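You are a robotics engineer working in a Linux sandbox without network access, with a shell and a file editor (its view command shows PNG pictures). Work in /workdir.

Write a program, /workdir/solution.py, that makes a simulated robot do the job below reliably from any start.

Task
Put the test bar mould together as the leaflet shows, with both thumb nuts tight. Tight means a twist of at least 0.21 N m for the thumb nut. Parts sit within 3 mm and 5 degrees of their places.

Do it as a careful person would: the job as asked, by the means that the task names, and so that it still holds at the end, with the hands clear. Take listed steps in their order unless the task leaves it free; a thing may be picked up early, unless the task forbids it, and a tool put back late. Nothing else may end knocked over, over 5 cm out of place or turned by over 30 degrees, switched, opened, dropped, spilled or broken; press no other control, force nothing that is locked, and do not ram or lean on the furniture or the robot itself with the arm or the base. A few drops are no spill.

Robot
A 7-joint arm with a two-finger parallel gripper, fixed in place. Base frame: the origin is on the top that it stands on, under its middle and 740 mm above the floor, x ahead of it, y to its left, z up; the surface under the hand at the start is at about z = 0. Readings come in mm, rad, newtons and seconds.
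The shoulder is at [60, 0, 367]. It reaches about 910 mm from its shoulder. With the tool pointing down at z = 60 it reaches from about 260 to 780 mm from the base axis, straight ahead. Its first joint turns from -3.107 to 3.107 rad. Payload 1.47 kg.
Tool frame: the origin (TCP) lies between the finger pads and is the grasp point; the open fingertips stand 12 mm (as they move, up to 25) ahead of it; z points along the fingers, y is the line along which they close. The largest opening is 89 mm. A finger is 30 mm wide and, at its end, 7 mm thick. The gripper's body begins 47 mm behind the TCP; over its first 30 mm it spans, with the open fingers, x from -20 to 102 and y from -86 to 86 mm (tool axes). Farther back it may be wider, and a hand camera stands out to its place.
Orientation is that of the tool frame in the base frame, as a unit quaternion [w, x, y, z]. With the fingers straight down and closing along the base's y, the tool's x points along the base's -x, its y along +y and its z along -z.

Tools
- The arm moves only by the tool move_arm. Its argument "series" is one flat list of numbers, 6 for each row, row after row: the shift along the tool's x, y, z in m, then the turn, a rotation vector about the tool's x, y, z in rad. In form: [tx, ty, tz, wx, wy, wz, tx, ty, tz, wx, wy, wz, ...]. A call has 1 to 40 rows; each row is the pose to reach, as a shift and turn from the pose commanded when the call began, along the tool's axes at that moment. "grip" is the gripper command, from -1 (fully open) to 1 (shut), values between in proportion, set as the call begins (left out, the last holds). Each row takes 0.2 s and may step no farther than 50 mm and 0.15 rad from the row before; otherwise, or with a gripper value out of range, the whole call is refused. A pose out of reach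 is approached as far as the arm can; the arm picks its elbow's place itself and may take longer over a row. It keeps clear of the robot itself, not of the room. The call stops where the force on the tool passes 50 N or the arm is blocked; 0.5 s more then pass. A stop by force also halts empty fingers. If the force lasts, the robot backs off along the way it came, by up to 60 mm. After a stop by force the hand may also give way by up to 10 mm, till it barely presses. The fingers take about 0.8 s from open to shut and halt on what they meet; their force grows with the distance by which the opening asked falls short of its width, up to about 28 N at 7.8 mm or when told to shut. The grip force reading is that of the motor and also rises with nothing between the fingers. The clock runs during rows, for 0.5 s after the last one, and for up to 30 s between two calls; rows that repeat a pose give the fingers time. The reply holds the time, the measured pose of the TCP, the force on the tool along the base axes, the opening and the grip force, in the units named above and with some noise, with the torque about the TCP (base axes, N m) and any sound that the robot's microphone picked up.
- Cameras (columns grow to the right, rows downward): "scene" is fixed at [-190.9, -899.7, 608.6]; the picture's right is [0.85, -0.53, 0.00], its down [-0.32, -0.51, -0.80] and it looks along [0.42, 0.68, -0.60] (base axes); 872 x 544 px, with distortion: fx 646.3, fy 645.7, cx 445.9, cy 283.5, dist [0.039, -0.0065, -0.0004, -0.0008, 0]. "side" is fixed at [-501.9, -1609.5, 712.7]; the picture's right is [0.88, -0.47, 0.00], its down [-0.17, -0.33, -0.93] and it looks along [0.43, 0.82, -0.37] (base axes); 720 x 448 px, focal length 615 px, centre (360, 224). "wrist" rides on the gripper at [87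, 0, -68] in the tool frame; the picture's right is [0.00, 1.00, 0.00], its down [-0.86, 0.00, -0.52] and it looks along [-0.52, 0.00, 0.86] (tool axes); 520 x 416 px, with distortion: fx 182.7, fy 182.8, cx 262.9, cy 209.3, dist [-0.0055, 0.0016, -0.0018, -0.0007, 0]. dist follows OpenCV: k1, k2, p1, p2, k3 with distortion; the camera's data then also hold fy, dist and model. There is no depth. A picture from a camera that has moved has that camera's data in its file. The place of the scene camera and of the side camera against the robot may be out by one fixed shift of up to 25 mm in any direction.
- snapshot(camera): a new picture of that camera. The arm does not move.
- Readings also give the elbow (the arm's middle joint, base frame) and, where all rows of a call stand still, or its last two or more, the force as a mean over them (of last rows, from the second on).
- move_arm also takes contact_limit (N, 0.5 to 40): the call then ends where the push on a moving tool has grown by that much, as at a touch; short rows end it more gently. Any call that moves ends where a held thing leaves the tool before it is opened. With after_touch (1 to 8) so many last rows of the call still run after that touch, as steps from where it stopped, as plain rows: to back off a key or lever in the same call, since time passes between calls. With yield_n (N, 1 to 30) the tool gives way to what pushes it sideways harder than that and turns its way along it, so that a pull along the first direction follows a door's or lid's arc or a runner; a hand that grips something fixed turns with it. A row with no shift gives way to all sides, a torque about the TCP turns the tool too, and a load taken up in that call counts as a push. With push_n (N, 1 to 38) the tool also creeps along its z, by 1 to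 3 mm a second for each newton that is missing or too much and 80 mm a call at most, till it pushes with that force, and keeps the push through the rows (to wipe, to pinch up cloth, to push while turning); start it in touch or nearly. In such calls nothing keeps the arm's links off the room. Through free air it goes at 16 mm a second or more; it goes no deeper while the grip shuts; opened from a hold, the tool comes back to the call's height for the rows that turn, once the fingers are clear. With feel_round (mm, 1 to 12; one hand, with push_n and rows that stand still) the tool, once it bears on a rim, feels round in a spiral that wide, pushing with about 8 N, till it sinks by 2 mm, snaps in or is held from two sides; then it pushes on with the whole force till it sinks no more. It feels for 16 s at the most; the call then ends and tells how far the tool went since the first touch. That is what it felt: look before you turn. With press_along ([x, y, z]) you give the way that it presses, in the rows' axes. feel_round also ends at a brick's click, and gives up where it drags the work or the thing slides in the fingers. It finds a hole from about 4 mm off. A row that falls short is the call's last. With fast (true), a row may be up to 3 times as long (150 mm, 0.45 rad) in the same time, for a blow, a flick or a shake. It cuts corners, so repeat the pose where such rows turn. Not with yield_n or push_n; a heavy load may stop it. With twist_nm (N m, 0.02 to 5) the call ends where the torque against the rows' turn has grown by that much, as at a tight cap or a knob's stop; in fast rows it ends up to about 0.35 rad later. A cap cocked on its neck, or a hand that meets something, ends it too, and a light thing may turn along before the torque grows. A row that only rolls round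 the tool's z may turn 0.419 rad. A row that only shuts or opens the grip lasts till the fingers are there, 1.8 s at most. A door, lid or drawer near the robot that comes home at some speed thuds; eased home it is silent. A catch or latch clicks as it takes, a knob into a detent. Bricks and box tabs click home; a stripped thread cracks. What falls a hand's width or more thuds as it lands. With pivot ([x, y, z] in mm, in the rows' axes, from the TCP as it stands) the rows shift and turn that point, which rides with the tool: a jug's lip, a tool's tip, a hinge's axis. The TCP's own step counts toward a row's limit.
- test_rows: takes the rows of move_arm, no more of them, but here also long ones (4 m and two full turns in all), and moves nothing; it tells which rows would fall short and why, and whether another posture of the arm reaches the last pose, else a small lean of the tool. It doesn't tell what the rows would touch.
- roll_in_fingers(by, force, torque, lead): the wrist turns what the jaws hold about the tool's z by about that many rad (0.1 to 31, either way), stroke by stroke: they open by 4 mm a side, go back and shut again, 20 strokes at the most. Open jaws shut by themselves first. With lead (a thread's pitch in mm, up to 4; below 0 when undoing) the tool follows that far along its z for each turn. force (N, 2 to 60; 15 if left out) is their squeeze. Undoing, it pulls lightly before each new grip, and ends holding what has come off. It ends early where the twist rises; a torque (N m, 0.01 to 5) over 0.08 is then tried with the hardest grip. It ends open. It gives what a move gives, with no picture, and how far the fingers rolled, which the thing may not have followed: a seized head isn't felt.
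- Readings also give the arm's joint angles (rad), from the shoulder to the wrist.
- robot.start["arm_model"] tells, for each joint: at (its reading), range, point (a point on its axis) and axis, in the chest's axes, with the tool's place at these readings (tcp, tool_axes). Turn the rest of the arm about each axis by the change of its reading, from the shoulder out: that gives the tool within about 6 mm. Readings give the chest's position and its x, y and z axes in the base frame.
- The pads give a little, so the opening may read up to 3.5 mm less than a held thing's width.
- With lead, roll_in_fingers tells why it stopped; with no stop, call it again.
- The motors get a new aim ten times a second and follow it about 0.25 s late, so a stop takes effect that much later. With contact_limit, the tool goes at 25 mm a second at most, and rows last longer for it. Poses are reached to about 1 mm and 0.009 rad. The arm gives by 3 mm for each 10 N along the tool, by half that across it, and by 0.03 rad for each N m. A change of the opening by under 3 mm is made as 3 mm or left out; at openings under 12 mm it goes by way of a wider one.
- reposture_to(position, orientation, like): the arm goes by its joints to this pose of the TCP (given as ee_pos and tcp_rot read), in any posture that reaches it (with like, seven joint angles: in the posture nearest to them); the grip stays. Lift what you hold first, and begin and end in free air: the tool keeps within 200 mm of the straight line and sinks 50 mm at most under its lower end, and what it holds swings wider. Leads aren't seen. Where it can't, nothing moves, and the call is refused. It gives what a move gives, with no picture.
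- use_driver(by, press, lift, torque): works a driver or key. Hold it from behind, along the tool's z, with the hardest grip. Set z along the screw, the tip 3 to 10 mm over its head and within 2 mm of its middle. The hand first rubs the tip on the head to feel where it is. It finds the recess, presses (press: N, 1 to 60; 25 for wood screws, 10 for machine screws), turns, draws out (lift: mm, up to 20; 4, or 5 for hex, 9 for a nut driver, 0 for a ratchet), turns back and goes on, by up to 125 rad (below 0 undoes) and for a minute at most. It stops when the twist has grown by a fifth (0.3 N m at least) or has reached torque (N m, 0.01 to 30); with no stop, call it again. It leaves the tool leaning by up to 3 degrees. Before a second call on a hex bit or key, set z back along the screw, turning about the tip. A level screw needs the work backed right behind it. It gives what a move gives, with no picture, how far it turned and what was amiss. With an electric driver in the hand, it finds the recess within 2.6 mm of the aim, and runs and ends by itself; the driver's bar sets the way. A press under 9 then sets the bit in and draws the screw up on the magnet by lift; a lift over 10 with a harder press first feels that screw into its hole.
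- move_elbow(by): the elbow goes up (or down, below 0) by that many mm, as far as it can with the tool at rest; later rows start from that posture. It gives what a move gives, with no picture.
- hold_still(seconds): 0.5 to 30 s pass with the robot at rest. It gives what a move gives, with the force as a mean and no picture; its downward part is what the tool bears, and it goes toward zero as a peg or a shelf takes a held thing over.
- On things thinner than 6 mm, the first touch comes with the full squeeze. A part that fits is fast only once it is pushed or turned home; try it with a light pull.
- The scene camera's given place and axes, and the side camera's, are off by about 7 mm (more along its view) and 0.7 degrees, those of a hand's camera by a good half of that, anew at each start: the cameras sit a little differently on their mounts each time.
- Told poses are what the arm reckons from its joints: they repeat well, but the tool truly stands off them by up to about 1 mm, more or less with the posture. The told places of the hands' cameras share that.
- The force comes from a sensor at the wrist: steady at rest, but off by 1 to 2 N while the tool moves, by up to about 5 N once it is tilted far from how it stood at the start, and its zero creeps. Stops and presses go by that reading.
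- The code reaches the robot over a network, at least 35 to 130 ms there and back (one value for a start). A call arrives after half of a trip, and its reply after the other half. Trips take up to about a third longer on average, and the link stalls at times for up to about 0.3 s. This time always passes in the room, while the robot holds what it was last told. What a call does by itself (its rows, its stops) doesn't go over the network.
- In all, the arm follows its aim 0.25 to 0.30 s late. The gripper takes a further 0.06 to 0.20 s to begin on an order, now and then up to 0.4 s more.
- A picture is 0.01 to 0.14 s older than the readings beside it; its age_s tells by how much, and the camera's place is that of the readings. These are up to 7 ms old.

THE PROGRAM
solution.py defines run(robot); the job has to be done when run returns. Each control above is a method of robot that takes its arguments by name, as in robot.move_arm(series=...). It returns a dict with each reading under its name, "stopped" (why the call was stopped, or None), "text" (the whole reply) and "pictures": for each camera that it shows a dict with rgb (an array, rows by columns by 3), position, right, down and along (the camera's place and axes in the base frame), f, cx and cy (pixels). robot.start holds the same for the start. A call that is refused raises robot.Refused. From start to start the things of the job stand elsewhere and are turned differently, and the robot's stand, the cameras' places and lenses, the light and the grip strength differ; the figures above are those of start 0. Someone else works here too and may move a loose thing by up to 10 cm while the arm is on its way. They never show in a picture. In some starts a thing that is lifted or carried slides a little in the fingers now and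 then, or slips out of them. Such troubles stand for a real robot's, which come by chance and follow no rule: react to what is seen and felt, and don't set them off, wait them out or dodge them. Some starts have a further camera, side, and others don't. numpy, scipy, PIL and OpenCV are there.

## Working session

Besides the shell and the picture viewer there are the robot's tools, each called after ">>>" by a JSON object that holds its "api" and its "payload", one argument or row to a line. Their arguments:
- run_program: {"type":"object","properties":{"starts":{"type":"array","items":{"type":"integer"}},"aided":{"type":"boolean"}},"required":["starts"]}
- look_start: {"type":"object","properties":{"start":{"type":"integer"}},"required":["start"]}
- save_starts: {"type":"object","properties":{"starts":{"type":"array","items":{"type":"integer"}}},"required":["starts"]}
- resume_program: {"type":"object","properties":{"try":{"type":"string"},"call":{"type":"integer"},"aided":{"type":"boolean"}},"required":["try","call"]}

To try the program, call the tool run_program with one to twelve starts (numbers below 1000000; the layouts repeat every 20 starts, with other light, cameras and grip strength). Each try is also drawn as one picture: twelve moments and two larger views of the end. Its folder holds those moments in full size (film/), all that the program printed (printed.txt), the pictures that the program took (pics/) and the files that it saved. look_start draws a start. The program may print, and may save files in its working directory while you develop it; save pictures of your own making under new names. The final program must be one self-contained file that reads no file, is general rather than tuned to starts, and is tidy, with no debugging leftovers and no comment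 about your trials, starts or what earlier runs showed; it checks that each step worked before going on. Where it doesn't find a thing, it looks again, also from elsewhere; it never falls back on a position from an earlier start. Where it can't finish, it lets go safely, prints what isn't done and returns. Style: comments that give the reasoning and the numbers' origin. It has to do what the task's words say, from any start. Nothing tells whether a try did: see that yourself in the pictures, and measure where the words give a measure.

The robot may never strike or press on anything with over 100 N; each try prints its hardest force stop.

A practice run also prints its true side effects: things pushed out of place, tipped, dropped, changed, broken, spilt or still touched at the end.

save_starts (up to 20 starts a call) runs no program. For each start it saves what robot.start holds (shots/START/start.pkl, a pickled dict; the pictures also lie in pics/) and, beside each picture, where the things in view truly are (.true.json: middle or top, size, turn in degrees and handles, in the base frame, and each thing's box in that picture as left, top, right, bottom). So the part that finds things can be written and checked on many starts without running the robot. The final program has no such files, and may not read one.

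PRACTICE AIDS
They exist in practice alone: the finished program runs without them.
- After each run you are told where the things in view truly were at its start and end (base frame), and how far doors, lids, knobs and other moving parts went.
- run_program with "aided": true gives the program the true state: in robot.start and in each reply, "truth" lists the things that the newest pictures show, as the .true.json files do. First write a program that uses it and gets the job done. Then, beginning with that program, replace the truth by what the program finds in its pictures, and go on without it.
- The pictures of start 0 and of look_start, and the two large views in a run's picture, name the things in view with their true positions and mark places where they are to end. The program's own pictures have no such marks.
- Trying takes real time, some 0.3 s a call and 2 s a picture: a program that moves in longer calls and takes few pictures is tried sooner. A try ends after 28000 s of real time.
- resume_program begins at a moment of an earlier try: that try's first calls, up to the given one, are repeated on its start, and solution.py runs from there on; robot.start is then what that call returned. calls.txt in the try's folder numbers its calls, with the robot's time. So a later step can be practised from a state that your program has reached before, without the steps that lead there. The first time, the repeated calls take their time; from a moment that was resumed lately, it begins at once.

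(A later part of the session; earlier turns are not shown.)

```bash
cd /workdir; cat src/c_parts.py src/d_see.py
```

```text
# ----------------------------------------------------------------- the parts
# Sizes were measured in the hand camera's pictures. A part's frame has its
# origin in the middle of its underside and x along its length.

PLATE_TOP = 18.0
BAR_HEIGHT = 22.0
STUD_X = 77.0
DOWEL_Y = 62.0
SLOT_PITCH = 26.0
SHORT_PINS = ((40.0, -39.0), (15.0, -13.0), (-10.0, 13.0))
STUD_TOP, DOWEL_TOP, SHORT_PIN_TOP = 65.0, 53.0, 32.0
STRAP_TOP = 50.0
# A nut slips over its stud till it is this far above the strap; there its M6 thread begins.
THREAD_LENGTH, THREAD_PITCH = 6.0, 1.0
HOLDER_FLOOR = 11.5


def line(start, end, depth=0.0, spacing=4.0):
    """Edge samples, as rows of place, direction and the depth of the side face below."""
    start, way = np.array(start, float), np.subtract(end, start, dtype=float)
    length = np.linalg.norm(way)
    count = max(2, round(length / spacing))
    margin = min(2.0, length * 0.36) / length
    shares = np.linspace(margin, 1 - margin, count)[:, None]
    return np.c_[start + shares * way, np.tile(way / length, (count, 1)), np.full(count, depth)]


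def ring(x, y, z, radius, count=14, depth=0.0):
    a = np.arange(count) * 2 * PI / count
    return np.c_[x + radius * np.cos(a), y + radius * np.sin(a), np.full(count, z),
                 -np.sin(a), np.cos(a), np.zeros(count), np.full(count, depth)]


def outline(corners, z, depth, spacing=4.0):
    """The edges of a top face, counter-clockwise, so that outside is to their right."""
    return np.vstack([line((*a, z), (*b, z), depth, spacing)
                      for a, b in zip(corners, corners[1:] + corners[:1])])


def oblong(x, y):
    return [(-x, -y), (x, -y), (x, y), (-x, y)]


def uprights(x, y, low, high, spacing=4.0):
    return np.vstack([line((*c, low), (*c, high), 0, spacing) for c in oblong(x, y)])


def three_holes(z, radius):
    return np.vstack([ring(x, 0, z, radius) for x in (-DOWEL_Y, 0, DOWEL_Y)])


class Shape:
    """A kind of thing. edges: what to see (the first group is searched for).
    solids: boxes to avoid. period: the turn after which it is the same again.
    colour: ranges for tint(). width, opening: the fingers on it and round it.
    depths, offsets: where they may take it, below its top and off its middle."""

    def __init__(self, name, edges, solids, period, colour=None, width=0.0, opening=0.0, depths=(), offsets=()):
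        self.name, self.edges, self.solids, self.period = name, np.vstack(edges), solids, period
        self.sketch = edges[0][::1 + len(edges[0]) // 80]
        self.colour, self.width, self.opening, self.depths = colour, width, opening, depths
        self.offsets = [0] + [sign * offset for offset in offsets for sign in (1, -1)]
        self.length, self.height = 2 * solids[0, 0, 0], solids[0, 2, 3] + solids[0, 2, 2]


def assembled(parts):
    """The plate as one shape with the (shape, seat) parts that are in place. Only
    bars and straps sit snugly enough for their edges to tell where it is."""
    mould = copy.copy(PLATE)
    for shape, seat in parts:
        mould.solids = joined(mould.solids, seat @ shape.solids)
        if shape in (BAR, STRAP):
            rows = shape.edges
            mould.edges = np.vstack([mould.edges, np.c_[carry(seat, rows[:, :3]), rows[:, 3:6] @ seat[:3, :3].T, rows[:, 6]]])
    return mould


def slotted_outline():
    corners = [(-74.8, -17), (74.8, -17), (74.8, 16.3)]
    for x in np.arange(2, -3, -1) * SLOT_PITCH:
        corners += [(x + 4.2, 16.3), (x + 4.2, 11), (x - 4.2, 11), (x - 4.2, 16.3)]
    return corners + [(-74.8, 16.3)]


def pin_boxes(places, top):
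    return boxes(*[(x - 3, x + 3, y - 3, y + 3, PLATE_TOP, top) for x, y in places])


STUDS = [(x, 0) for x in (-STUD_X, STUD_X)]
DOWELS = list(itertools.product((-STUD_X, STUD_X), (-DOWEL_Y, DOWEL_Y)))
# Against the beige table, steel and the cream dividers are a little blue.
GREY, CREAM = ((-0.14, 0.03), (0.04, 0.25)), ((-0.14, 0.05), (0.0, 0.2))
BLUE, RED, BRASS = ((-2, -0.2), (0.3, 2)), ((0.45, 3), (-0.4, 0.3)), ((-0.08, 0.3), (-1.2, -0.2))
PLATE = Shape("base plate", [outline(oblong(105, 80), PLATE_TOP, PLATE_TOP)],
              joined(boxes((-105, 105, -80, 80, 0, PLATE_TOP)), pin_boxes(STUDS, STUD_TOP),
                     pin_boxes(DOWELS, DOWEL_TOP), pin_boxes(SHORT_PINS, SHORT_PIN_TOP)), PI, GREY)
BAR = Shape("end bar", [outline(slotted_outline(), BAR_HEIGHT, BAR_HEIGHT), three_holes(BAR_HEIGHT, 3.5)],
            boxes((-74.8, 74.8, -17, 16.3, 0, BAR_HEIGHT)), 2 * PI, GREY, 34, 46, (18, 12), (8, 16, 26, 40))
STRAP = Shape("clamp strap", [outline(oblong(74.8, 17), 10, 10), three_holes(10, 3.7)],
              boxes((-74.8, 74.8, -17, 17, 0, 10)), PI, BLUE, 34, 46, (8.3,), (8, 16, 26, 40, 55))
DIVIDER = Shape("divider", [outline(oblong(65, 2.9), 22, 22), uprights(65, 2.9, 5, 22, 6),
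                            line((-65, -2, 0), (-65, 2, 0)), line((65, -2, 0), (65, 2, 0))],
                boxes((-65, 65, -2.9, 2.9, 0, 22)), PI, CREAM, 6, 15, (12, 7), (7, 21, 32, 45, 56))
BLOCK = Shape("stop block", [outline(oblong(9, 9), 38, 38, 3), outline(oblong(9, 9), 0, 0, 3), uprights(9, 9, 0, 38)],
              boxes((-9, 9, -9, 9, 0, 38)), PI / 2, RED, 18, 30, (13.5, 9, 28), (4, 7))
NUT = Shape("thumb nut", [ring(0, 0, 18, 13.5, 28, 12), ring(0, 0, 18, 3.2)],
            boxes((-12, 12, -12, 12, 0, 18)), PI / 6, BRASS, 27, 40, (12, 16))
HOLDER = Shape("divider holder", [outline(oblong(50, 85), 19, 19)], boxes((-50, 50, -85, 85, 0, 19)), PI)
# The leaflet is a 420 x 306 mm card that leans back at 60 degrees on a 193 mm
# foot; its origin is in the middle of its lower edge, y away from the reader.
LEAFLET_FACE = twist([0, 0, 0, PI / 3, 0, 0])
LEAFLET_CORNERS = carry(LEAFLET_FACE, [(-210, 0, 0), (210, 0, 0), (210, 306, 0), (-210, 306, 0)])
LEAFLET = Shape("leaflet", [np.vstack([line(a, b, 0, 20 if a[2] == b[2] else 35) for a, b in
                                       zip(LEAFLET_CORNERS, np.roll(LEAFLET_CORNERS, 1, 0))])],
                joined(LEAFLET_FACE @ boxes((-210, 210, 0, 306, -3, 0)), boxes((-180, 180, 95, 195, 0, 150))),
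                2 * PI)


class Part:
    def __init__(self, shape, at):
        self.shape, self.at = shape, at

    @property
    def solids(self):
        return self.at @ self.shape.solids


def solids_of(parts):
    return joined(*[part.solids for part in parts])


def seats():
    """The leaflet's steps: each shape with its seats in the plate's frame. The
    bars' slots (their +y side) face the middle."""
    ends = [(STUD_X, PI / 2), (-STUD_X, -PI / 2)]
    on_bars = PLATE_TOP + BAR_HEIGHT
    return [(BAR, [pose(x, 0, PLATE_TOP, yaw) for x, yaw in ends]),
            (DIVIDER, [pose(0, k * SLOT_PITCH, PLATE_TOP) for k in range(-2, 3)]),
            (BLOCK, [pose(x, y, PLATE_TOP) for x, y in SHORT_PINS]),
            (STRAP, [pose(x, 0, on_bars, yaw) for x, yaw in ends]),
            (NUT, [pose(x, 0, STRAP_TOP) for x, _ in ends])]


# -------------------------------------------------------------------- seeing

# Contrast is taken relative to the lightness, so that an edge counts the same in
# light and shade; this offset keeps the grain of dark areas down.
DARK = 20.0


class View:
    """A picture with its camera. `solids` are the boxes that block its sight."""

    def __init__(self, picture):
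        self.rgb = np.asarray(picture["rgb"])
        left, _, right = np.linalg.svd(np.array([picture[k] for k in ("right", "down", "along")], float).T)
        self.told = np.eye(4)
        self.told[:3, :3], self.told[:3, 3] = left @ right, picture["position"]
        self.eye, self.tool, self.to_arm = self.told, None, None
        self.focal = np.array([picture["f"], picture.get("fy", picture["f"])], float)
        self.centre = np.array([picture["cx"], picture["cy"]], float)
        self.lens = np.array(picture.get("dist", [0] * 5), float)
        # Channels: lightness, redness, blueness. Colour has half the grain of
        # lightness, and under glare it alone tells steel from the table.
        red, green, blue = cv2.split(cv2.GaussianBlur(self.rgb.astype(np.float32), (0, 0), 0.6))
        self.image = np.dstack([(red + green + blue) / 3, 2.2 * (red - green), 2.2 * (blue - green)])
        dx, dy = (cv2.Sobel(self.image, -1, *order, scale=1 / 8) / (self.image[..., :1] + DARK)
                  for order in ((1, 0), (0, 1)))
        self.tensor = np.dstack([(dx * dx).sum(2), (dx * dy).sum(2), (dy * dy).sum(2)])
        self.clear = np.ones(self.rgb.shape[:2], np.uint8)

    def mask_hand(self, tool, opening):
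        self.tool = tool
        self.clear[:] = 1
        self.mask(tool @ np.delete(hand_boxes(opening), [4, 5], 0))

    def mask(self, solids):
        """Leave out the pixels that boxes near the camera cover."""
        height, width = self.clear.shape
        grid = np.stack(np.meshgrid(np.arange(1, width, 3), np.arange(1, height, 3)), -1)
        sights = np.c_[((grid - self.centre) / self.focal).reshape(-1, 2), np.ones(grid[..., 0].size)]
        covered = hidden(self.eye[:3, 3], carry(self.eye, sights * 250), solids)
        clear = cv2.resize((~covered).reshape(grid.shape[:2]).astype(np.uint8), (width, height),
                           interpolation=cv2.INTER_NEAREST)
        self.clear &= cv2.erode(clear, np.ones((3, 3), np.uint8))

    def pixels(self, points):
        """Where points show; far outside the picture if they are behind the lens."""
        local = carry(inverse(self.eye), points)
        flat = np.clip(local[..., :2] / np.maximum(local[..., 2:], 1e-3), -2.5, 2.5)
        x, y = flat[..., 0], flat[..., 1]
        k1, k2, p1, p2, k3 = self.lens
        r = np.minimum(x * x + y * y, 4)
        gain = 1 + r * (k1 + r * (k2 + r * k3))
        bent = np.stack([x * gain + 2 * p1 * x * y + p2 * (r + 2 * x * x),
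                         y * gain + 2 * p2 * x * y + p1 * (r + 2 * y * y)], -1)
        return np.where(local[..., 2:] > 5, bent * self.focal + self.centre, -1e4)

    def sample(self, image, pixels):
        pixels = pixels.astype(np.float32)
        return cv2.remap(image, pixels[..., 0], pixels[..., 1], cv2.INTER_LINEAR)

    def edge_maps(self, grid, others):
        """For a level grid of points: which of them the view sees, and how clearly
        (0 to 1) an edge runs through each in each of the 12 directions."""
        pixels = self.pixels(grid)
        seen = self.sample(self.clear, pixels) > 0
        xx, xy, yy = self.sample(self.tensor, pixels).transpose(2, 0, 1)
        per_y, per_x = np.gradient(pixels.astype(np.float32), axis=(0, 1))
        # Towards the horizon, many points crowd into one pixel and tell nothing.
        seen &= np.abs(per_x[..., 0] * per_y[..., 1] - per_x[..., 1] * per_y[..., 0]) > 0.1
        seen[seen] = ~hidden(self.eye[:3, 3], grid[seen], others)
        maps = []
        for direction in np.arange(12) * PI / 12:
            u, v = (math.cos(direction) * per_x + math.sin(direction) * per_y).transpose(2, 0, 1)
            along = np.abs(u * u * xx + 2 * u * v * xy + v * v * yy) / (u * u + v * v + 1e-9)
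            strength = np.maximum(0, np.sqrt(np.abs(xx + yy - along)) - 1.5 * np.sqrt(along) - 0.008)
            maps.append(cv2.dilate(strength / (strength + 0.03), np.ones((2, 2))))
        return seen, np.array(maps, np.float32) * seen

    def edges(self, part, reach, others):
        """Look for the part's visible edges within `reach` pixels. Gives their
        places on the part, the pixels and normals found, and a weight for each
        (0 where no edge shows)."""
        rows = part.shape.edges
        points = carry(part.at, rows[:, :3])
        at = self.pixels(points)
        along = self.pixels(carry(part.at, rows[:, :3] + 0.5 * rows[:, 3:6])) - at
        size = np.linalg.norm(along, axis=1, keepdims=True) + 1e-9
        normal = np.c_[-along[:, 1], along[:, 0]] / size
        steps = np.arange(-reach - 0.75, reach + 0.8, 0.25)
        window = at[:, None] + normal[:, None] * steps[:, None]
        # A side face seen as a sliver blurs its two edges into one: skip those.
        sliver = ((self.pixels(carry(part.at, rows[:, :3] - rows[:, 6:] * [0, 0, 1])) - at) * normal).sum(1)
        seen = (self.sample(self.clear, window).all(1) & (size[:, 0] > 0.05) & ~((sliver > 0.4) & (sliver < 2.5))
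                & ~hidden(self.eye[:3, 3], points, joined(part.solids, others)))
        if not seen.any():
            return rows[:0, :3], at[:0], normal[:0], np.zeros(0)
        at, normal, window, sliver = at[seen], normal[seen], window[seen], sliver[seen]
        slope, contrast = self.slopes(window, (along / size)[seen])
        # Where a side face shows, its lower edge follows the upper one: the pair
        # tells the two apart.
        lower = self.slopes(window + (normal * sliver[:, None])[:, None], (along / size)[seen])[1]
        merit = contrast / (contrast + 0.06) + 0.7 * (sliver[:, None] > 0.4) * lower / (lower + 0.06)
        steps = steps[2:-2]
        peak = (slope[:, 1:-1] >= slope[:, :-2]) & (slope[:, 1:-1] > slope[:, 2:])
        merit = (merit * np.minimum(1, contrast / 0.05) * np.exp(-(steps / reach) ** 2 / 2))[:, 1:-1] * peak
        index, best = np.arange(len(at)), merit.argmax(1)
        before, top, after = (slope[index, best + k] for k in range(3))
        offset = steps[best + 1] + 0.25 * np.clip((before - after) / (2 * (before - 2 * top + after) - 1e-9), -1, 1)
        # Grain gives contrasts up to about 0.03; real edges mostly exceed 0.08.
        weight = np.clip((contrast[index, best + 1] - 0.03) / 0.05, 0, 1) * peak[index, best]
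        return rows[seen, :3], at + normal * offset[:, None], normal, weight

    def slopes(self, window, along):
        """The change of colour over one pixel along rows of quarter-pixel steps,
        plain and relative to the lightness."""
        profile = sum(self.sample(self.image, window + k * along[:, None]) for k in (-1, 0, 1)) / 3
        slope = np.linalg.norm(profile[:, 4:] - profile[:, :-4], axis=2)
        return slope, slope / (profile[:, 2:-2, 0] + DARK)


def match(part, views, others):
    """The share of the part's visible edge samples that show within a pixel of
    where they should, and how many are visible."""
    hits = count = 0
    for view in views:
        places, found, normal, weight = view.edges(part, 1.5, others)
        miss = np.abs(((view.pixels(carry(part.at, places)) - found) * normal).sum(1))
        hits, count = hits + (weight * (miss < 1)).sum(), count + len(weight)
    return hits / max(count, 1), count


def tint(part, views, others):
    """How much redder and bluer than the table round it a part's top is."""
    top = ring(0, 0, 0, 0.6, 8)[:, :3] @ part.shape.solids[0, :3, :3] + [0, 0, part.shape.height]
    table = ring(*part.at[:2, 3], 0, part.shape.length / 2 + 45, 24)[:, :3]
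    medians = []
    for points in (carry(part.at, top), table):
        colours = []
        for view in views:
            pixels = view.pixels(points)[None]
            seen = (view.sample(view.clear, pixels)[0] > 0) & ~hidden(view.eye[:3, 3], points, others)
            colours.append(view.sample(view.rgb, pixels)[0, seen])
        logs = np.log(np.vstack(colours) + 4.0)
        medians.append(np.median(logs[:, ::2] - logs[:, 1:2], 0) if len(logs) else np.full(2, np.nan))
    return medians[0] - medians[1]


def fit(parts, views, spread, others, reaches=(4, 2.5, 1.5, 1.5), mount=None):
    """Move the parts till their edges lie on those in the views (robust
    Gauss-Newton). `spread` is how far each may be off in its own six axes.
    With `mount`, the camera's seat on the hand is solved for as well and
    returned, and each view may be off as much as the arm's readings are."""
    spreads = [spread] * len(parts)
    if mount is not None:
        spreads += [(0.8, 0.8, 0.8, 0.006, 0.006, 0.006)] + [(0.4, 0.4, 0.4, 0.001, 0.001, 0.001)] * len(views)
    stiffness = np.maximum(np.concatenate(spreads), 1e-5) ** -2.0
    state = np.zeros((len(spreads), 6))
    origins = [part.at for part in parts]

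    def apply():
        for part, origin, six in zip(parts, origins, state):
            part.at = origin @ twist(six)
        for view, six in zip(views, state[len(parts) + 1:]):
            view.eye = view.told @ mount @ twist(state[len(parts)] + six)

    apply()
    for reach in reaches:
        found = [(i, j, view.edges(part, reach, joined(others, solids_of(p for p in parts if p is not part))))
                 for i, part in enumerate(parts) for j, view in enumerate(views)]
        for _ in range(3):
            normal_matrix, gradient = np.diag(stiffness), stiffness * state.ravel()
            for i, j, (places, pixels, normal, weight) in found:
                view, to_eye = views[j], inverse(views[j].eye) @ parts[i].at
                local = carry(to_eye, places)
                miss = ((view.pixels(carry(parts[i].at, places)) - pixels) * normal).sum(1)
                pull = np.c_[normal, -(normal * local[:, :2]).sum(1) / local[:, 2]] * view.focal[0] / local[:, 2:]
                slopes = np.zeros((len(miss), len(state), 6))
                slopes[:, i] = np.c_[pull @ to_eye[:3, :3], np.cross(places, pull @ to_eye[:3, :3])]
                if mount is not None:
                    slopes[:, len(parts)] = slopes[:, len(parts) + 1 + j] = -np.c_[pull, np.cross(local, pull)]
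                slopes = slopes.reshape(len(miss), state.size)
                # Samples on one edge err together, so each counts as good to 0.6 px only.
                weight = weight / (1 + (miss / (0.3 * reach)) ** 2) / 0.6 ** 2
                normal_matrix = normal_matrix + slopes.T @ (slopes * weight[:, None])
                gradient = gradient + slopes.T @ (weight * miss)
            state -= np.linalg.solve(normal_matrix, gradient).reshape(-1, 6)
            apply()
    return None if mount is None else mount @ twist(state[len(parts)])



def seek(shape, views, centre, radius, others, cell=2.0, rest=0.0, most=8):
    """The likeliest poses of a shape that rests at a given height, within a
    square round `centre`: its sketch is slid and turned over the edge maps."""
    sketch = shape.sketch
    margin = math.ceil(np.hypot(*sketch[:, :2].T).max() / cell) + 1
    size = 2 * round(radius / cell) + 1
    ticks = (np.arange(size + 2 * margin) - size // 2 - margin) * cell
    heights, level = np.unique(sketch[:, 2].round(1), return_inverse=True)
    maps = []
    for z in heights:
        grid = np.stack(np.meshgrid(centre[0] + ticks, centre[1] + ticks, z + rest), -1)[:, :, 0]
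        seen = strength = 0
        for view in views:
            sees, shows = view.edge_maps(grid, others)
            seen, strength = seen + sees, strength + shows
        # What no view sees counts as a faint edge. The 13th map is for sloping edges.
        merged = ((strength + 0.05) / (seen + 0.2)).astype(np.float32)
        maps.append([*merged, merged.max(0)])
    best, best_yaw = np.zeros((2, size, size), np.float32)
    for yaw in np.linspace(0, shape.period, math.ceil(shape.period * margin / 1.6), endpoint=False):
        corners = np.round(carry(pose(yaw=yaw), sketch[:, :3])[:, :2] / cell).astype(int) + margin
        turns = np.round((np.arctan2(sketch[:, 4], sketch[:, 3]) + yaw) * 12 / PI).astype(int) % 12
        score = np.zeros_like(best)
        for (x, y), k, turn in zip(corners, level, np.where(sketch[:, 5], 12, turns)):
            score += maps[k][turn][y:y + size, x:x + size]
        best_yaw[score > best] = yaw
        best = np.maximum(best, score)
    rows, columns = np.nonzero(best == cv2.dilate(best, np.ones((7, 7))))
    order = np.argsort(-best[rows, columns])[:most]
    return [pose(centre[0] + ticks[x + margin], centre[1] + ticks[y + margin], rest, best_yaw[y, x])
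            for y, x in zip(rows[order], columns[order])]


def mount_by_fingers(views):
    """A first guess at how far the camera sits off its told place: the shift
    that lays the outline of the open, black fingers on that in the pictures."""
    half = FULL_OPENING / 2
    rims = [((-12, half, 11), (12, half, 11), (0, 0, 1)), ((-14, half, 8), (-14, half, -20), (-1, 0, 0)),
            ((15, half + 3, 11.5), (15, half + 7, 11.5), (0, 0, 1)), ((15, half + 8, 9), (15, half + 8, -4), (0, 1, 0))]
    rim = np.vstack([np.c_[np.linspace(a, b, 6), np.tile(out, (6, 1))] for a, b, out in rims])
    rim = np.vstack([rim, rim * [1, -1, 1, 1, -1, 1]])
    view = views[0]
    # The fingers are the only thing that is dark in every picture.
    lightness = np.log(np.max([v.image[..., 0] for v in views], 0) + DARK)
    shift = np.zeros(3)
    for step in (2.2, 0.3):
        shifts = shift + step * np.array(list(itertools.product(range(-9, 10), repeat=3)))
        outside, inside = (view.sample(lightness, view.pixels(
            carry(view.tool, rim[:, :3] + side * (0.6 + step / 2) * rim[:, 3:])
            - (shifts @ view.told[:3, :3].T)[:, None])) for side in (1, -1))
        shift = shifts[(outside - inside).sum(1).argmax()]
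    return pose(*shift)
```

```bash
cd /workdir; cat src/e_scene.py src/f_plan.py
```

```text
# ----------------------------------------------------------------- the scene

TABLE = boxes((-1500, 1500, -1500, 1500, -50, 0))
# The stand's foot under the slab.
FOOT = boxes((-110, 80, -80, 160, 0, 68))
# Well over the leaflet, which at 265 mm is the tallest thing on the table.
SURVEY_HEIGHT = 350.0
COUNTS = {shape: len(places) for shape, places in seats()}
# How far a part's pose may be off in its own axes before a fit, for fit().
ON_TABLE = (3, 3, 0, 0, 0, 0.03)
# From close by, the arm's errors also seem to lift and tilt things a little.
AS_SEEN = (3, 3, 1.5, 0.004, 0.004, 0.02)


class Scene:
    """What is known to be where, and the looking that tells it."""

    def __init__(self, robot, arm):
        self.robot, self.arm = robot, arm
        self.told_mount, self.mount = None, np.eye(4)
        self.plate = self.leaflet = self.holder = self.last_seen = None
        self.loose, self.placed, self.first_places = [], [], []

    def solids(self, *without):
        parts = [self.plate, self.leaflet, self.holder, *self.loose]
        return solids_of(part for part in parts if part and part not in without)

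    def obstacles(self, *without):
        # Until the leaflet is found, it may stand anywhere.
        return joined(TABLE if self.leaflet else shifted(TABLE, z=275), self.solids(*without))

    def snapshot(self):
        return View(self.robot.snapshot(camera="wrist")["pictures"]["wrist"])

    def mounted(self, view):
        view.eye = view.told @ self.mount
        view.mask_hand(view.told @ inverse(self.told_mount), self.arm.opening)
        return view

    def look(self):
        view = self.mounted(self.snapshot())
        # Pictures and readings place the tool up to 1 mm apart.
        view.to_arm = self.arm.tool @ inverse(view.tool)
        return view

    def look_at(self, target, away, earlier=()):
        """A picture of a point from about `away` mm, if possible with the camera
        on another side than in the earlier views."""
        options = []
        for yaw, pitch, far in itertools.product(np.arange(12) * PI / 6, (0.3, 0, -0.3, -0.6), (1, 1.4)):
            tool = pointing_down(0, 0, 0, yaw, pitch)
            # The fingers hide the picture's lower part, so aim above its middle.
            tool[:3, 3] = target - carry(tool @ self.told_mount, [0, -0.3 * far * away, far * away])
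            if clearance(tool @ hand_boxes(self.arm.opening), joined(self.obstacles(), stand_boxes(tool))) < 25:
                continue
            blind = hidden(carry(tool, self.told_mount[:3, 3]), target + ring(0, 0, 0, 0.3 * away)[:, :3],
                           joined(stand_boxes(tool), self.solids()), 70).mean()
            alike = sum(math.cos(yaw - heading(view.tool)) for view in earlier)
            options.append((self.arm.strain(tool) + 6 * blind + 0.7 * alike + 2 * pitch ** 2 + 5 * far, tool))
        for _, tool in sorted(options, key=lambda option: option[0])[:6]:
            try:
                self.arm.travel(tool, boxes(), self.obstacles())
                return self.look()
            except Setback:
                continue
        raise Setback("no place to look at %s from" % np.round(target))

    def look_round(self, x, y):
        """Three pictures from high above a place, a third of a turn apart. They
        also give a first calibration of the camera."""
        views, mounts, yaw = [], [], heading(self.arm.aim)
        for turn in (0, 2 * PI / 3, -2 * PI / 3):
            self.arm.travel(pointing_down(x, y, SURVEY_HEIGHT, yaw + turn), boxes(), self.obstacles())
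            views.append(self.snapshot())
            mounts.append(untwist(inverse(self.arm.tool) @ views[-1].told))
        self.told_mount = twist(np.mean(mounts, 0))
        self.mount = mount_by_fingers([self.mounted(view) for view in views])
        return [self.mounted(view) for view in views]

    def spot(self, shape, views, centre, radius, wanted=1, cell=2.0, rest=0.0):
        """Up to `wanted` new parts of a shape that the views show, best first."""
        others, found = joined(SLAB, self.solids(self.holder)), []
        for at in seek(shape, views, centre, radius, others, cell, rest, 12 + 4 * wanted):
            for turn in (0, PI) if shape is BAR else (0,):
                part = Part(shape, at @ pose(yaw=turn))
                if not self.plausible(part, views, others):
                    continue
                # The plate comes first, when the camera's tilt is not yet known.
                fit([part], views, (2 * cell, 2 * cell, 0, 0, 0, 0.1), others, mount=None if self.plate else self.mount)
                share, count = match(part, views, others)
                # Few visible samples can match by chance.
                found.append((share * count / (count + len(shape.sketch) / 2), part))
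        chosen = []
        for merit, part in sorted(found, key=lambda pair: -pair[0]):
            if merit > 0.5 and clearance(part.solids, solids_of(chosen)) > 0:
                chosen.append(part)
        if shape is DIVIDER:
            # Any straight edge in the room resembles one divider, but not a row of them.
            rows = [[b for b in chosen if (np.abs(carry(inverse(a.at), b.at[:3, 3])[:2]) < (15, 140)).all()]
                    for a in self.lying(DIVIDER) or chosen]
            chosen = max(rows, key=len, default=[])
        return chosen[:wanted]

    def plausible(self, part, views, others):
        """Not inside something else, and right in colour; a leaflet faces the plate."""
        if clearance(part.solids, joined(FOOT, others)) < -3:
            return False
        if part.shape is LEAFLET:
            return carry(inverse(part.at), self.plate.at[:3, 3])[1] < 0
        return all(low < value < high for value, (low, high) in zip(tint(part, views, others), part.shape.colour))

    def find_plate(self):
        """Look round from above the hand's start, then from in front of the arm."""
        start = self.arm.aim[:2, 3]
        self.arm.move(pointing_down(*start, SURVEY_HEIGHT, heading(self.arm.aim)), opening=FULL_OPENING)
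        for place in (start, (380, 0), (300, -250), (300, 250)):
            views = self.look_round(*place)
            for self.plate in self.spot(PLATE, views, place, 520, cell=3):
                self.mount = fit([self.plate], views, ON_TABLE, SLAB, mount=self.mount)
                return views
        raise Setback("the base plate was not found")

    def find_leaflet(self, views):
        for target in ([0, 0, 0], [0, 200, 0], [0, -200, 0]):
            views += self.look_twice(carry(self.plate.at, target), 400)
            for self.leaflet in self.spot(LEAFLET, views, self.plate.at[:2, 3], 360, cell=4):
                return
        raise Setback("the leaflet, which the hand has to keep clear of, was not found")

    def look_twice(self, target, away):
        """Two pictures of a point, as far as they can be had."""
        pair = []
        for _ in range(2):
            with contextlib.suppress(Setback):
                pair.append(self.look_at(target, away, pair))
        return pair

    def orient_plate(self, views):
        """The outline leaves a half turn open; the short pins, which stand out
        from the smooth top, settle it."""
        pins = np.array([[(x, y, PLATE_TOP + z) for z in (3, 8, 13)] for x, y in SHORT_PINS])
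        turns = [self.plate.at, self.plate.at @ pose(yaw=PI)]
        contrasts = [cv2.GaussianBlur(view.tensor[..., ::2].sum(2), (0, 0), 1) for view in views]
        evidence = [sum(np.log(0.01 + np.sqrt(view.sample(busy, view.pixels(carry(at, pins)))).mean(1)).sum()
                        for view, busy in zip(views, contrasts)) for at in turns]
        print('pins', np.round(evidence, 1))  #dev
        self.plate.at = turns[int(np.argmax(evidence))]

    def lying(self, shape):
        return [part for part in self.loose if part.shape is shape]

    def missing(self, shape):
        return COUNTS[shape] - len(self.lying(shape)) - sum(kind is shape for kind, _ in self.placed)

    def place(self, shape, seat):
        self.placed.append((shape, seat))
        self.plate.shape = assembled(self.placed)

    def collect(self, views, centre, radius, shapes=COUNTS):
        """Add the missing parts that the views show."""
        for shape in shapes:
            if views and self.missing(shape):
                self.loose += self.spot(shape, views, centre, radius, self.missing(shape),
                                        rest=HOLDER_FLOOR if shape is DIVIDER else 0)
        if views and self.lying(DIVIDER) and self.missing(DIVIDER):
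            self.loose += self.spot(DIVIDER, views, self.lying(DIVIDER)[0].at[:2, 3], 140, self.missing(DIVIDER),
                                    rest=HOLDER_FLOOR)
        dividers = [part.at for part in self.lying(DIVIDER)]
        if len(dividers) == COUNTS[DIVIDER]:
            self.holder = Part(HOLDER, pose(*np.mean(dividers, 0)[:2, 3], 0, heading(dividers[0])))

    def calibrate(self, views):
        """Solve for the camera's seat on the hand, with all that is found so far."""
        for _ in range(2):
            self.mount = fit([self.plate] + self.loose, views, ON_TABLE, joined(SLAB, self.leaflet.solids),
                             mount=self.mount)

    def survey(self):
        """Find the plate and the leaflet from high up, then the parts from lower down."""
        views = self.find_plate()
        self.find_leaflet(views)
        self.take_stock(views, [view for x, away in ((-320, 280), (0, 210), (320, 280))
                                for view in self.look_twice(carry(self.plate.at, [x, 0, 0]), away)])
        self.last_seen = self.plate.at[:3, 3]
        self.first_places = [part.at[:2, 3] for part in [self.plate, *self.loose]]

    def take_stock(self, far, near):
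        """The large and the colourful parts come first: they improve the calibration
        that the others need."""
        self.calibrate(far + near)
        self.orient_plate(far[-2:] + near)
        for shapes in ((STRAP, BAR, BLOCK), COUNTS):
            self.collect(near, self.plate.at[:2, 3], 620, shapes)
            self.calibrate(far + near)
        print('mount', six(self.mount), 'plate', show(self.plate.at), [self.missing(shape) for shape in COUNTS])  #dev

    def confirm(self, view, target, spread=ON_TABLE):
        """Fit a loose part and its neighbours in a new view. Those that should show
        but don't are taken off the list, to be searched for."""
        near = [part for part in self.loose if distance(part.at, target.at) < 200]
        for part in near:
            others, before = joined(SLAB, self.solids(part, self.holder)), part.at
            fit([part], [view], spread, others)
            share, count = match(part, [view], others)
            if part is target: print('confirm %.2f %d' % (share, count), six(inverse(before) @ part.at), len(near))  #dev
            if part is not target:
                part.at = before
            if share < 0.55 and part is target or share < 0.3 and count > len(part.shape.sketch) / 2:
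                print('lost', part.shape.name, show(before), '%.2f %d' % (share, count))  #dev
                self.lose(part, before)
        if any(part not in self.loose for part in near):
            raise Setback("a part is no longer where it was")

    def lose(self, part, near):
        self.loose.remove(part)
        self.last_seen = near[:3, 3]

    def search(self):
        """Look for missing parts round the place where one was last seen, then all over."""
        places = [(self.last_seen, 220, 170)] + [(carry(self.plate.at, [x, 0, 0]), 300, 320) for x in (0, -350, 350)]
        for centre, away, radius in places:
            if any(self.missing(shape) for shape in COUNTS):
                self.collect(self.look_twice(centre * [1, 1, 0], away), centre[:2], radius)
                print('search', centre.round(), [self.missing(shape) for shape in COUNTS], show(self.loose[-1].at) if self.loose else '')  #dev

    def mould_in(self, views):
        """The mould's pose as the last of some views has it."""
        mould, others = Part(self.plate.shape, self.plate.at), joined(SLAB, self.solids(self.plate))
        fit([mould], views, AS_SEEN, others)
        share, count = match(mould, views[-1:], others)
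        print('plate', six(inverse(self.plate.at) @ mould.at), '%.2f %d' % (share, count))  #dev
        return mould.at

    def sits(self, shape, seat):
        """Whether a new picture shows a part at a pose in the plate's frame."""
        view = self.look()
        expected = self.mould_in([view]) @ seat
        part, others = Part(shape, expected), joined(SLAB, self.solids())
        fit([part], [view], (1, 1, 1, 0.005, 0.005, 0.02), others)
        share, count = match(part, [view], others)
        print('sits', shape.name, six(inverse(expected) @ part.at), '%.2f %d' % (share, count))  #dev
        return share > 0.5 and distance(part.at, expected) < 2.5

# ------------------------------------------------------------------ planning

# Fingertips and loads travel at this height, 20 mm over the studs.
CARRY = 85.0
PITCHES = (0, 0.15, -0.15, 0.3, -0.3, 0.5, -0.5, 0.7, -0.7, 0.9, -0.9)

# The part, its pose as the hold sees it, the tool's pose in its frame, and
# the pose in the plate's frame to bring it to.
Plan = collections.namedtuple("Plan", "part start hold goal")


def holds(shape):
    """The ways to hold a shape, as (cost, tool pose in its frame), best first:
    deep, in the middle and upright."""
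    found = []
    pad = np.array([(x, 0, -z) for x in range(-15, 16, 3) for z in range(0, 25)], float)
    for (rank, depth), offset, pitch in itertools.product(enumerate(shape.depths), shape.offsets, PITCHES):
        # A pitched fingertip leads with a corner; what counts is where the pad bears.
        tips = pointing_down(0, 0, shape.height - depth + 15 * abs(math.sin(pitch)), 0, pitch)
        points = carry(tips, pad)
        bearing = points[points[:, 2] < shape.height, 0].mean()
        hold = shifted(tips, x=offset - bearing) @ pose(z=-tip_ahead(shape.width))
        cost = 0.6 * rank + (offset / (0.2 * shape.length)) ** 2 + 8 * pitch ** 2
        # A part that is not the same after a half turn can be held from either end.
        found += [(cost, pose(yaw=turn) @ hold) for turn in ((0, PI) if shape.period > PI else (0,))]
    return sorted(found, key=lambda pair: pair[0])


def at_height(tool, carried, height):
    """The tool pose moved up or down till the lowest thing it carries is at a height."""
    return shifted(tool, z=height - lowest(tool @ carried))


class Planner:
    """Chooses how to take a part so that it can also be put where it belongs."""

    def __init__(self, arm, scene):
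        self.arm, self.scene = arm, scene

    def effort(self, tool, hand, others):
        """The cost of coming straight down to a tool pose; infinite if the hand
        would touch something or the arm can't do it."""
        way = [blend(tool, at_height(tool, hand, CARRY + 25), share) for share in (0, 0.15, 0.4, 1)]
        gap = min(min(clearance(t @ hand, others, 6), clearance(t @ hand, stand_boxes(t), 6) - 0.5) for t in way)
        if gap < 1:
            return math.inf
        return ((6 - gap) / 3) ** 2 + max(self.arm.strain(way[0]), self.arm.strain(way[-1]))

    def choose(self, parts, goals):
        """The cheapest plan that takes one of some like parts to one of the goals
        (cost, pose in the plate's frame), or None: a best-first search."""
        shape, scene = parts[0].shape, self.scene
        hand = joined(hand_boxes(shape.opening), hand_boxes(shape.width))
        turns = [pose(yaw=k * shape.period) for k in range(round(2 * PI / shape.period))]
        order, refused = itertools.count(), set()

        def best(places, frame, hold, others):
            rated = [(cost + self.effort(frame @ at @ turn @ hold, hand, others), at @ turn)
                     for cost, at in places for turn in turns]
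            return sorted((pair for pair in rated if pair[0] < math.inf), key=lambda pair: pair[0])[:3]

        def allowed(tool):
            if tool.tobytes() in refused or not self.arm.allows(tool):
                refused.add(tool.tobytes())
            return tool.tobytes() not in refused

        queue = [(cost, next(order), hold, None) for cost, hold in holds(shape)]
        while queue:
            cost, _, hold, plan = heapq.heappop(queue)
            if plan and allowed(scene.plate.at @ plan.goal @ hold) and allowed(plan.start @ hold):
                print('plan %.1f' % cost, show(plan.start), six(inverse(pointing_down(0, 0, 0, 0)) @ hold), show(plan.goal), len(refused))  #dev
                return plan
            if not plan:
                ends = best(goals, scene.plate.at, hold, scene.solids(*parts))
                for part in parts if ends else ():
                    starts = best([(0, part.at)], np.eye(4), hold, scene.solids(part))
                    for (taking, start), (putting, goal) in itertools.product(starts, ends):
                        heapq.heappush(queue, (cost + taking + putting, next(order), hold, Plan(part, start, hold, goal)))
        return None

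    def spare_places(self, part):
        """Free places within easy reach to set a part down at, as goals. Those
        between the places where things were found are sure to be on the table."""
        scene, goals = self.scene, []
        others = joined(FOOT, scene.solids(part))
        for (a, b), yaw in itertools.product(itertools.combinations_with_replacement(scene.first_places, 2),
                                             np.arange(0, min(PI, part.shape.period), PI / 4)):
            at = pose(*(a + b) / 2, 0, yaw)
            reach, room = math.hypot(*(at[:2, 3] - SHOULDER[:2])), clearance(at @ part.shape.solids, others, 60)
            if room > 25:
                goals.append((abs(reach - 420) / 100 + (60 - room) / 20, inverse(scene.plate.at) @ at))
        return sorted(goals, key=lambda goal: goal[0])[:8]

    def drag(self, part):
        """For a flat part beyond the fingers' grasp: the pose, in its frame, of the
        shut fingers leaning out with a corner on its top, and the shift to draw it by."""
        hand, others, options = hand_boxes(0), self.scene.solids(part), []
        out = part.at[:2, 3] - SHOULDER[:2]
        bearing, length = math.atan2(out[1], out[0]), max(50.0, np.linalg.norm(out) - 640)
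        for offset, pitch, turn in itertools.product((0, 25, -25, 45, -45), (0, 0.4, 0.7, 0.9, 1.05), (0, 0.3, -0.3)):
            tool = (pointing_down(*carry(part.at, [offset, 0, part.shape.height]), bearing, pitch)
                    @ pose(15 * (pitch > 0), 0, -tip_ahead(0)))
            shift = -length * np.array([math.cos(bearing + turn), math.sin(bearing + turn)])
            room = min(clearance(shifted(part.solids, *shift * share), others) for share in (0.3, 0.6, 1))
            cost = self.effort(tool, hand, others) + self.effort(shifted(tool, *shift), hand, others)
            options.append((cost + (offset / 40) ** 2 + abs(turn) + (30 - room) / 5, tool, shift))
        for cost, tool, shift in sorted(options, key=lambda option: option[0]):
            if cost < math.inf and self.arm.allows(tool):
                return inverse(part.at) @ tool, shift
        raise Setback("the %s is out of reach" % part.shape.name)
```

```bash
cd /workdir; cat src/g_job.py
```

```text
# ------------------------------------------------------------------- the job

# How far a held part may seem off in its own axes: the camera's place is good to
# about 1 mm, and the part can slide and swing between the pads.
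IN_HAND = (1, 1.5, 1, 0.002, 0.015, 0.003)
# The height at which each kind first meets the mould on its way down.
ENTRY = {BAR: STUD_TOP, STRAP: STUD_TOP, NUT: STUD_TOP, DIVIDER: PLATE_TOP + BAR_HEIGHT,
         BLOCK: PLATE_TOP + BAR_HEIGHT}
# Chamfers catch an error of about a millimetre. If a part does not go in, it is
# tried again, then turned a little, then that much to each side.
NUDGES = ([pose(), pose(), pose(yaw=0.015), pose(yaw=-0.015)]
          + [pose(1.3 * math.cos(a), 1.3 * math.sin(a)) for a in (0, PI, PI / 2, -PI / 2)])
# Forces in N: a first touch, and a push that beats the friction on a pin.
TOUCH, PUSH = 5.0, 13.0
# The task asks for 0.21 N m; half as much again covers the sensor's error.
NUT_TORQUE = 0.32


class Job:
    def __init__(self, robot):
        self.robot = robot
        self.arm = Arm(robot)
        self.scene = Scene(robot, self.arm)
        self.planner = Planner(self.arm, self.scene)
        self.held = self.hold = self.grasp = None

    def load(self):
        """The held part's boxes in the tool frame."""
        return inverse(self.hold) @ self.held.shape.solids if self.held else boxes()

    def carried(self):
        return joined(hand_boxes(self.arm.opening), self.load())

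    def travel(self, tool, descend=True):
        """Go to the carrying height over a tool pose."""
        self.arm.travel(at_height(tool, self.carried(), CARRY), self.load(), self.scene.obstacles(self.held),
                        tool if descend else None)

    def rise(self):
        """Straight up to the carrying height, by way of a side step if the slab is above."""
        carried, start = self.carried(), self.arm.aim
        top = at_height(start, carried, max(CARRY, lowest(start @ carried)))
        for reach, way in itertools.product((0, 25, 50, 90), np.arange(8) * PI / 4):
            x, y = reach * math.cos(way), reach * math.sin(way)
            low = shifted(start, z=27)
            corners = [low, shifted(low, x, y), shifted(top, x, y)]
            steps = [blend(a, b, k / 4) for a, b in zip(corners, corners[1:]) for k in range(5)]
            if all(clearance(t @ self.load(), SLAB) > 4 for t in steps) if self.held else True:
                return self.arm.move(*(corners if reach else [top]), step=15)

    def lower(self, target, force):
        """Down to a little under a tool pose, till the push has grown by a force;
        gives how far short of the pose that was."""
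        self.arm.move(shifted(target, z=-1.5), step=2, contact_limit=force)
        return self.arm.tool[2, 3] - target[2, 3]

    def come_over(self, part, hold):
        """Go over a loose part, look at it, and give the tool pose of a hold on it."""
        planned = part.at @ hold
        self.travel(planned)
        view = self.scene.look()
        self.scene.confirm(view, part)
        if distance(planned, part.at @ hold) > 5:
            raise Setback("the %s lies differently than planned for" % part.shape.name)
        target = view.to_arm @ part.at @ hold
        self.arm.move(at_height(target, self.carried(), CARRY), at_height(target, self.carried(), 50), step=15)
        return target

    def take(self, plan):
        """Pick a part up. It is looked at from above and again between the open
        fingers, since someone may move it while the hand is on its way."""
        arm, scene, (part, start, hold, _) = self.arm, self.scene, plan
        shape, part.at = part.shape, start
        if not arm.move(self.come_over(part, hold), step=5, contact_limit=6):
            print(arm.stopped)  #dev
            raise Setback("the fingers did not get round the %s" % shape.name)
        view, start = scene.look(), part.at
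        scene.confirm(view, part, AS_SEEN)
        held_at = inverse(part.at) @ view.tool
        part.at = pose(*part.at[:2, 3], start[2, 3], heading(part.at))
        if np.abs(held_at[:2, 3] - hold[:2, 3]).max() > 3.5:
            raise Setback("the %s has shifted" % shape.name)
        arm.grip(0)
        print('grip %.1f' % arm.opening, arm.force, six(inverse(hold) @ held_at))  #dev
        if abs(arm.opening - shape.width) > 3.5:
            arm.grip(shape.opening)
            raise Setback("the fingers missed the %s" % shape.name)
        # Closing centres the part and squares it to the pads.
        self.held, self.hold = part, shifted(hold, *(held_at[:3, 3] - hold[:3, 3]) * [1, 0, 1])
        self.grasp = self.hold
        scene.loose.remove(part)
        self.rise()

    def look_in_hand(self):
        """A picture that tells the held part's place between the fingers."""
        part, view = self.held, self.scene.look()
        if abs(self.arm.opening - part.shape.width) > 3.5:
            raise Setback("the %s has left the fingers" % part.shape.name)
        part.at = view.tool @ inverse(self.grasp)
        old = part.at  #dev
        fit([part], [view], IN_HAND, boxes())
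        self.hold = inverse(part.at) @ view.tool
        print('hand', six(inverse(old) @ part.at), '%.2f %d' % match(part, [view], boxes()), end=' ')  #dev
        view.mask(part.solids)
        return view

    def measure(self, views):
        """Add a picture to those of this visit to the mould, and give the mould's
        pose as the arm would reach it."""
        views.append(self.look_in_hand() if self.held else self.scene.look())
        return views[-1].to_arm @ self.scene.mould_in([views[0], views[-1]][:len(views)])

    def approach(self, goal, hold, views):
        """Go over a pose in the plate's frame. The first look is from over the plate's
        middle, where edges show on both sides, and a little farther from the robot,
        where the arm has more room."""
        aside = self.scene.plate.at @ shifted(goal, x=-goal[0, 3]) @ hold
        outward = aside[:2, 3] - SHOULDER[:2]
        self.travel(shifted(aside, *(25 * outward / np.linalg.norm(outward))), descend=False)
        plate = self.measure(views)
        self.travel(plate @ goal @ (self.hold if self.held else hold))
        return plate

    def insert(self, goal):
        """Lower the held part to a pose in the plate's frame, at or over its seat."""
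        arm, shape, views = self.arm, self.held.shape, []
        depth = ENTRY[shape] - goal[2, 3]
        plate = self.approach(goal, self.hold, views)
        for nudge in NUDGES:
            arm.move(plate @ pose(z=depth + 5) @ goal @ self.hold, step=10)
            plate = self.measure(views)
            lower = self.hook_in if shape is DIVIDER else self.slip_on
            short = lower(plate @ goal @ nudge, depth)
            print('in short %.1f' % short, arm.force, six(inverse(plate @ goal) @ arm.tool @ inverse(self.hold)), bool(arm.stopped))  #dev
            # After a stop, the hand eases off by up to 2.5 mm.
            if short < min(4, depth / 2.4):
                return
            arm.move(shifted(arm.aim, z=depth + 5 - short), step=10)
        raise Setback("the %s did not go in" % shape.name)

    def slip_on(self, at, depth):
        """Lower a part with holes onto its pins; gives how far short of `at` it ends."""
        arm, target = self.arm, at @ self.hold
        arm.move(shifted(target, z=depth + 3))
        short = self.lower(target, TOUCH)
        print('down %.1f' % short, end=' ')  #dev
        # Feeling round is for a part on the rim: one on a pin would drag the plate.
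        if short > depth - 2.5:
            arm.feel(3, PUSH - 3)
            target[:2, 3], short = arm.tool[:2, 3], arm.tool[2, 3] - target[2, 3]
            print('feel %.1f' % short, arm.stopped and arm.stopped[16:50], end=' ')  #dev
        return self.lower(target, PUSH) if 3.5 < short < depth - 2.5 else short

    def hook_in(self, at, depth):
        """Lower a divider into its slots. It has little play lengthwise and would swing
        in the fingers if one end caught. So one end goes in first, well clear of its
        slot's back, and slides up to that; then the other end comes down."""
        arm = self.arm
        # Tilted by 0.11 rad, the ends are 14 mm apart in height; the low one goes 7 mm in.
        corners = [pose(end * DIVIDER.length / 2, 0, 7) for end in (1, -1)]
        tilts = [corner @ twist([0, 0, 0, 0, 0.11 * np.sign(corner[0, 3]), 0]) @ inverse(corner) for corner in corners]
        hand, others = hand_boxes(DIVIDER.width), self.scene.solids()
        end, tilt = min(zip((1, -1), tilts), key=lambda pair: self.planner.effort(
            at @ pose(z=depth - 7) @ pair[1] @ self.hold, hand, others))

        def tilted(along, up):
            return at @ pose(end * along, 0, depth - 7 + up) @ tilt @ self.hold

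        arm.move(tilted(-3, 11), step=10)
        if not arm.move(tilted(-3, 0), step=1.5, contact_limit=3.5) and arm.tool[2, 3] > tilted(-3, 3)[2, 3]:
            print('low end caught', end=' ')  #dev
            return depth + arm.tool[2, 3] - tilted(-3, 7)[2, 3]
        arm.move(tilted(3, 0), step=0.5, contact_limit=3)
        # It stays 0.3 mm into the touch, so that the arm's slack can't take it away.
        along = end * (inverse(at) @ arm.tool @ inverse(tilt @ self.hold))[0, 3] + 0.3
        print('end', end, 'along %.1f' % along, bool(arm.stopped), end=' ')  #dev
        target = at @ pose(end * along) @ self.hold
        arm.move(*[blend(tilted(along, 0), shifted(target, z=depth - 7), k / 6) for k in range(1, 7)], contact_limit=4)
        print('level', bool(arm.stopped), end=' ')  #dev
        return self.lower(target, TOUCH + 2)

    def release(self):
        self.arm.grip(self.held.shape.opening)
        self.held = None
        self.rise()

    def set_down(self, at):
        """Put the held part on the table, to take it again in another way."""
        part = self.held
        self.travel(at @ self.hold)
        self.look_in_hand()
        self.arm.move(shifted(at @ self.hold, z=15), step=15)
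        if self.lower(at @ self.hold, TOUCH) > 4:
            raise Setback("the %s met something on its way to the table" % part.shape.name)
        part.at = at
        self.scene.loose.append(part)
        self.release()

    def drag(self, part):
        """Draw a flat part nearer, with a fingertip on its top."""
        arm = self.arm
        arm.grip(0)
        hold, shift = self.planner.drag(part)
        print('drag', show(part.at), six(hold), shift.round())  #dev
        if self.lower(shifted(self.come_over(part, hold), z=-3), TOUCH) < 7:
            # The arm gives about 2 mm under the 9 N or so that hold the part.
            pressing = shifted(arm.aim, z=-2.5)
            arm.move(pressing)
            print('press', show(arm.tool), arm.force)  #dev
            arm.move(shifted(pressing, *shift), step=8)
            print('drawn', show(arm.tool), arm.force, arm.stopped)  #dev
        self.rise()
        arm.grip(FULL_OPENING)
        self.scene.lose(part, shifted(part.at, *shift))

    def fetch(self, shape, goals):
        """Take a part so that it can go to one of the goals, and give that goal. One
        that lies badly for this is first moved to a better place."""
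        for _ in range(4):
            self.scene.search()
            parts = self.scene.lying(shape)
            if not parts:
                raise Setback("no %s was found" % shape.name)
            self.arm.grip(shape.opening)
            plan = self.planner.choose(parts, goals)
            if plan:
                self.take(plan)
                return plan.goal
            plan = shape is not DIVIDER and self.planner.choose(parts, self.planner.spare_places(parts[0]))
            if plan:
                self.take(plan)
                self.set_down(self.scene.plate.at @ plan.goal)
            elif shape in (BAR, STRAP):
                self.drag(min(parts, key=lambda part: np.linalg.norm(part.at[:3, 3] - SHOULDER)))
            else:
                break
        raise Setback("no way was found to take the %s" % shape.name)

    def fill(self, shape, seat):
        """Bring a part to its seat. A nut is let go where its thread begins, and a
        divider may be let go part way in if the slab leaves the hand no room."""
        lifts = {NUT: [THREAD_LENGTH], DIVIDER: [0, 4, 8, 12, 15]}.get(shape, [0])
        goals = [(z / 3, pose(z=z) @ seat) for z in lifts]
        for _ in range(6):
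            try:
                if not self.held:
                    goal = self.fetch(shape, goals)
                self.insert(goal)
                self.release()
                if not self.scene.sits(shape, goals[0][1]): print('! not seen at its seat', shape.name)  #dev
                self.scene.place(shape, seat)
                return
            except Setback as trouble:
                print("Trying again:", trouble)
                dump(self, 'setback')  #dev
                self.recover()
        raise Setback("a %s could not be put in" % shape.name)

    def recover(self):
        if self.held:
            self.arm.grip(0)
            if abs(self.arm.opening - self.held.shape.width) > 3.5:
                self.scene.last_seen = (self.arm.tool @ inverse(self.hold))[:3, 3]
                print('! dropped', self.held.shape.name, self.scene.last_seen.round())  #dev
                self.held = None
        self.rise()

    def tighten(self, seat):
        """Screw a nut down. The fingers stand upright round its knurl, with their tips
        2 mm over its underside, and follow the thread."""
        arm, scene = self.arm, self.scene
        arm.grip(NUT.opening)
        height = THREAD_LENGTH + 2 + tip_ahead(NUT.width)
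        self.travel(min((scene.plate.at @ seat @ pointing_down(0, 0, height, yaw) for yaw in np.arange(12) * PI / 6),
                        key=lambda tool: self.planner.effort(tool, hand_boxes(NUT.opening), scene.solids())))
        stud = self.measure([]) @ seat
        target = pointing_down(*carry(stud, [0, 0, height]), heading(arm.aim))
        arm.move(shifted(target, z=20), step=10)
        if not arm.move(target, step=3, contact_limit=TOUCH):
            raise Setback("the fingers did not get round the nut")
        # Left to itself, roll_in_fingers runs the wrist to its end and the tool strays
        # off the stud. So it gets one stroke at a time, each from the same posture.
        low, high = arm.free_roll(solids_of([scene.leaflet]))
        posture, rolled = np.r_[arm.joints[:6], low], 0.0
        target = pointing_down(*target[:3, 3], heading(forward(posture[None])[0][0]))
        while rolled < 2 * PI * (THREAD_LENGTH / THREAD_PITCH + 2) and high - low > 0.5:
            arm.go(shifted(target, z=-min(THREAD_LENGTH, rolled / (2 * PI) * THREAD_PITCH)), posture)
            rolled += arm.roll(by=min(4.0, high - low), force=15, torque=NUT_TORQUE, lead=THREAD_PITCH)
            print('roll %.1f' % rolled, show(arm.tool), arm.joints.round(1), arm.opening, arm.stopped)  #dev
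            if arm.stopped:
                break
        arm.grip(0)
        before = arm.torque[2]
        print('grip', arm.opening, arm.force, arm.torque)  #dev
        for _ in range(3):
            arm.move(arm.aim @ pose(yaw=0.04))
            print('twist', arm.torque[2] - before, show(arm.tool))  #dev
        arm.grip(NUT.opening)
        self.rise()
        if not scene.sits(NUT, seat): print('! nut not seen down')  #dev

    def assemble(self):
        scene = self.scene
        scene.survey()
        for shape, places in seats():
            # Seats near the robot are the hardest, so they get the choice of parts.
            for seat in sorted(places, key=lambda at: (scene.plate.at @ at)[0, 3]):
                if any(k is shape and distance(at, seat) < 5 for k, at in scene.placed): continue  #dev
                dump(self, shape.name)  #dev
                self.fill(shape, seat)
                if shape is NUT:
                    self.tighten(seat)
        print("Done.")


def run(robot):
    job = Job(robot)
    try:
        job.assemble()
    except Setback as trouble:
        print("Not done:", trouble)
    except SystemExit:  #dev
        pass  #dev
```

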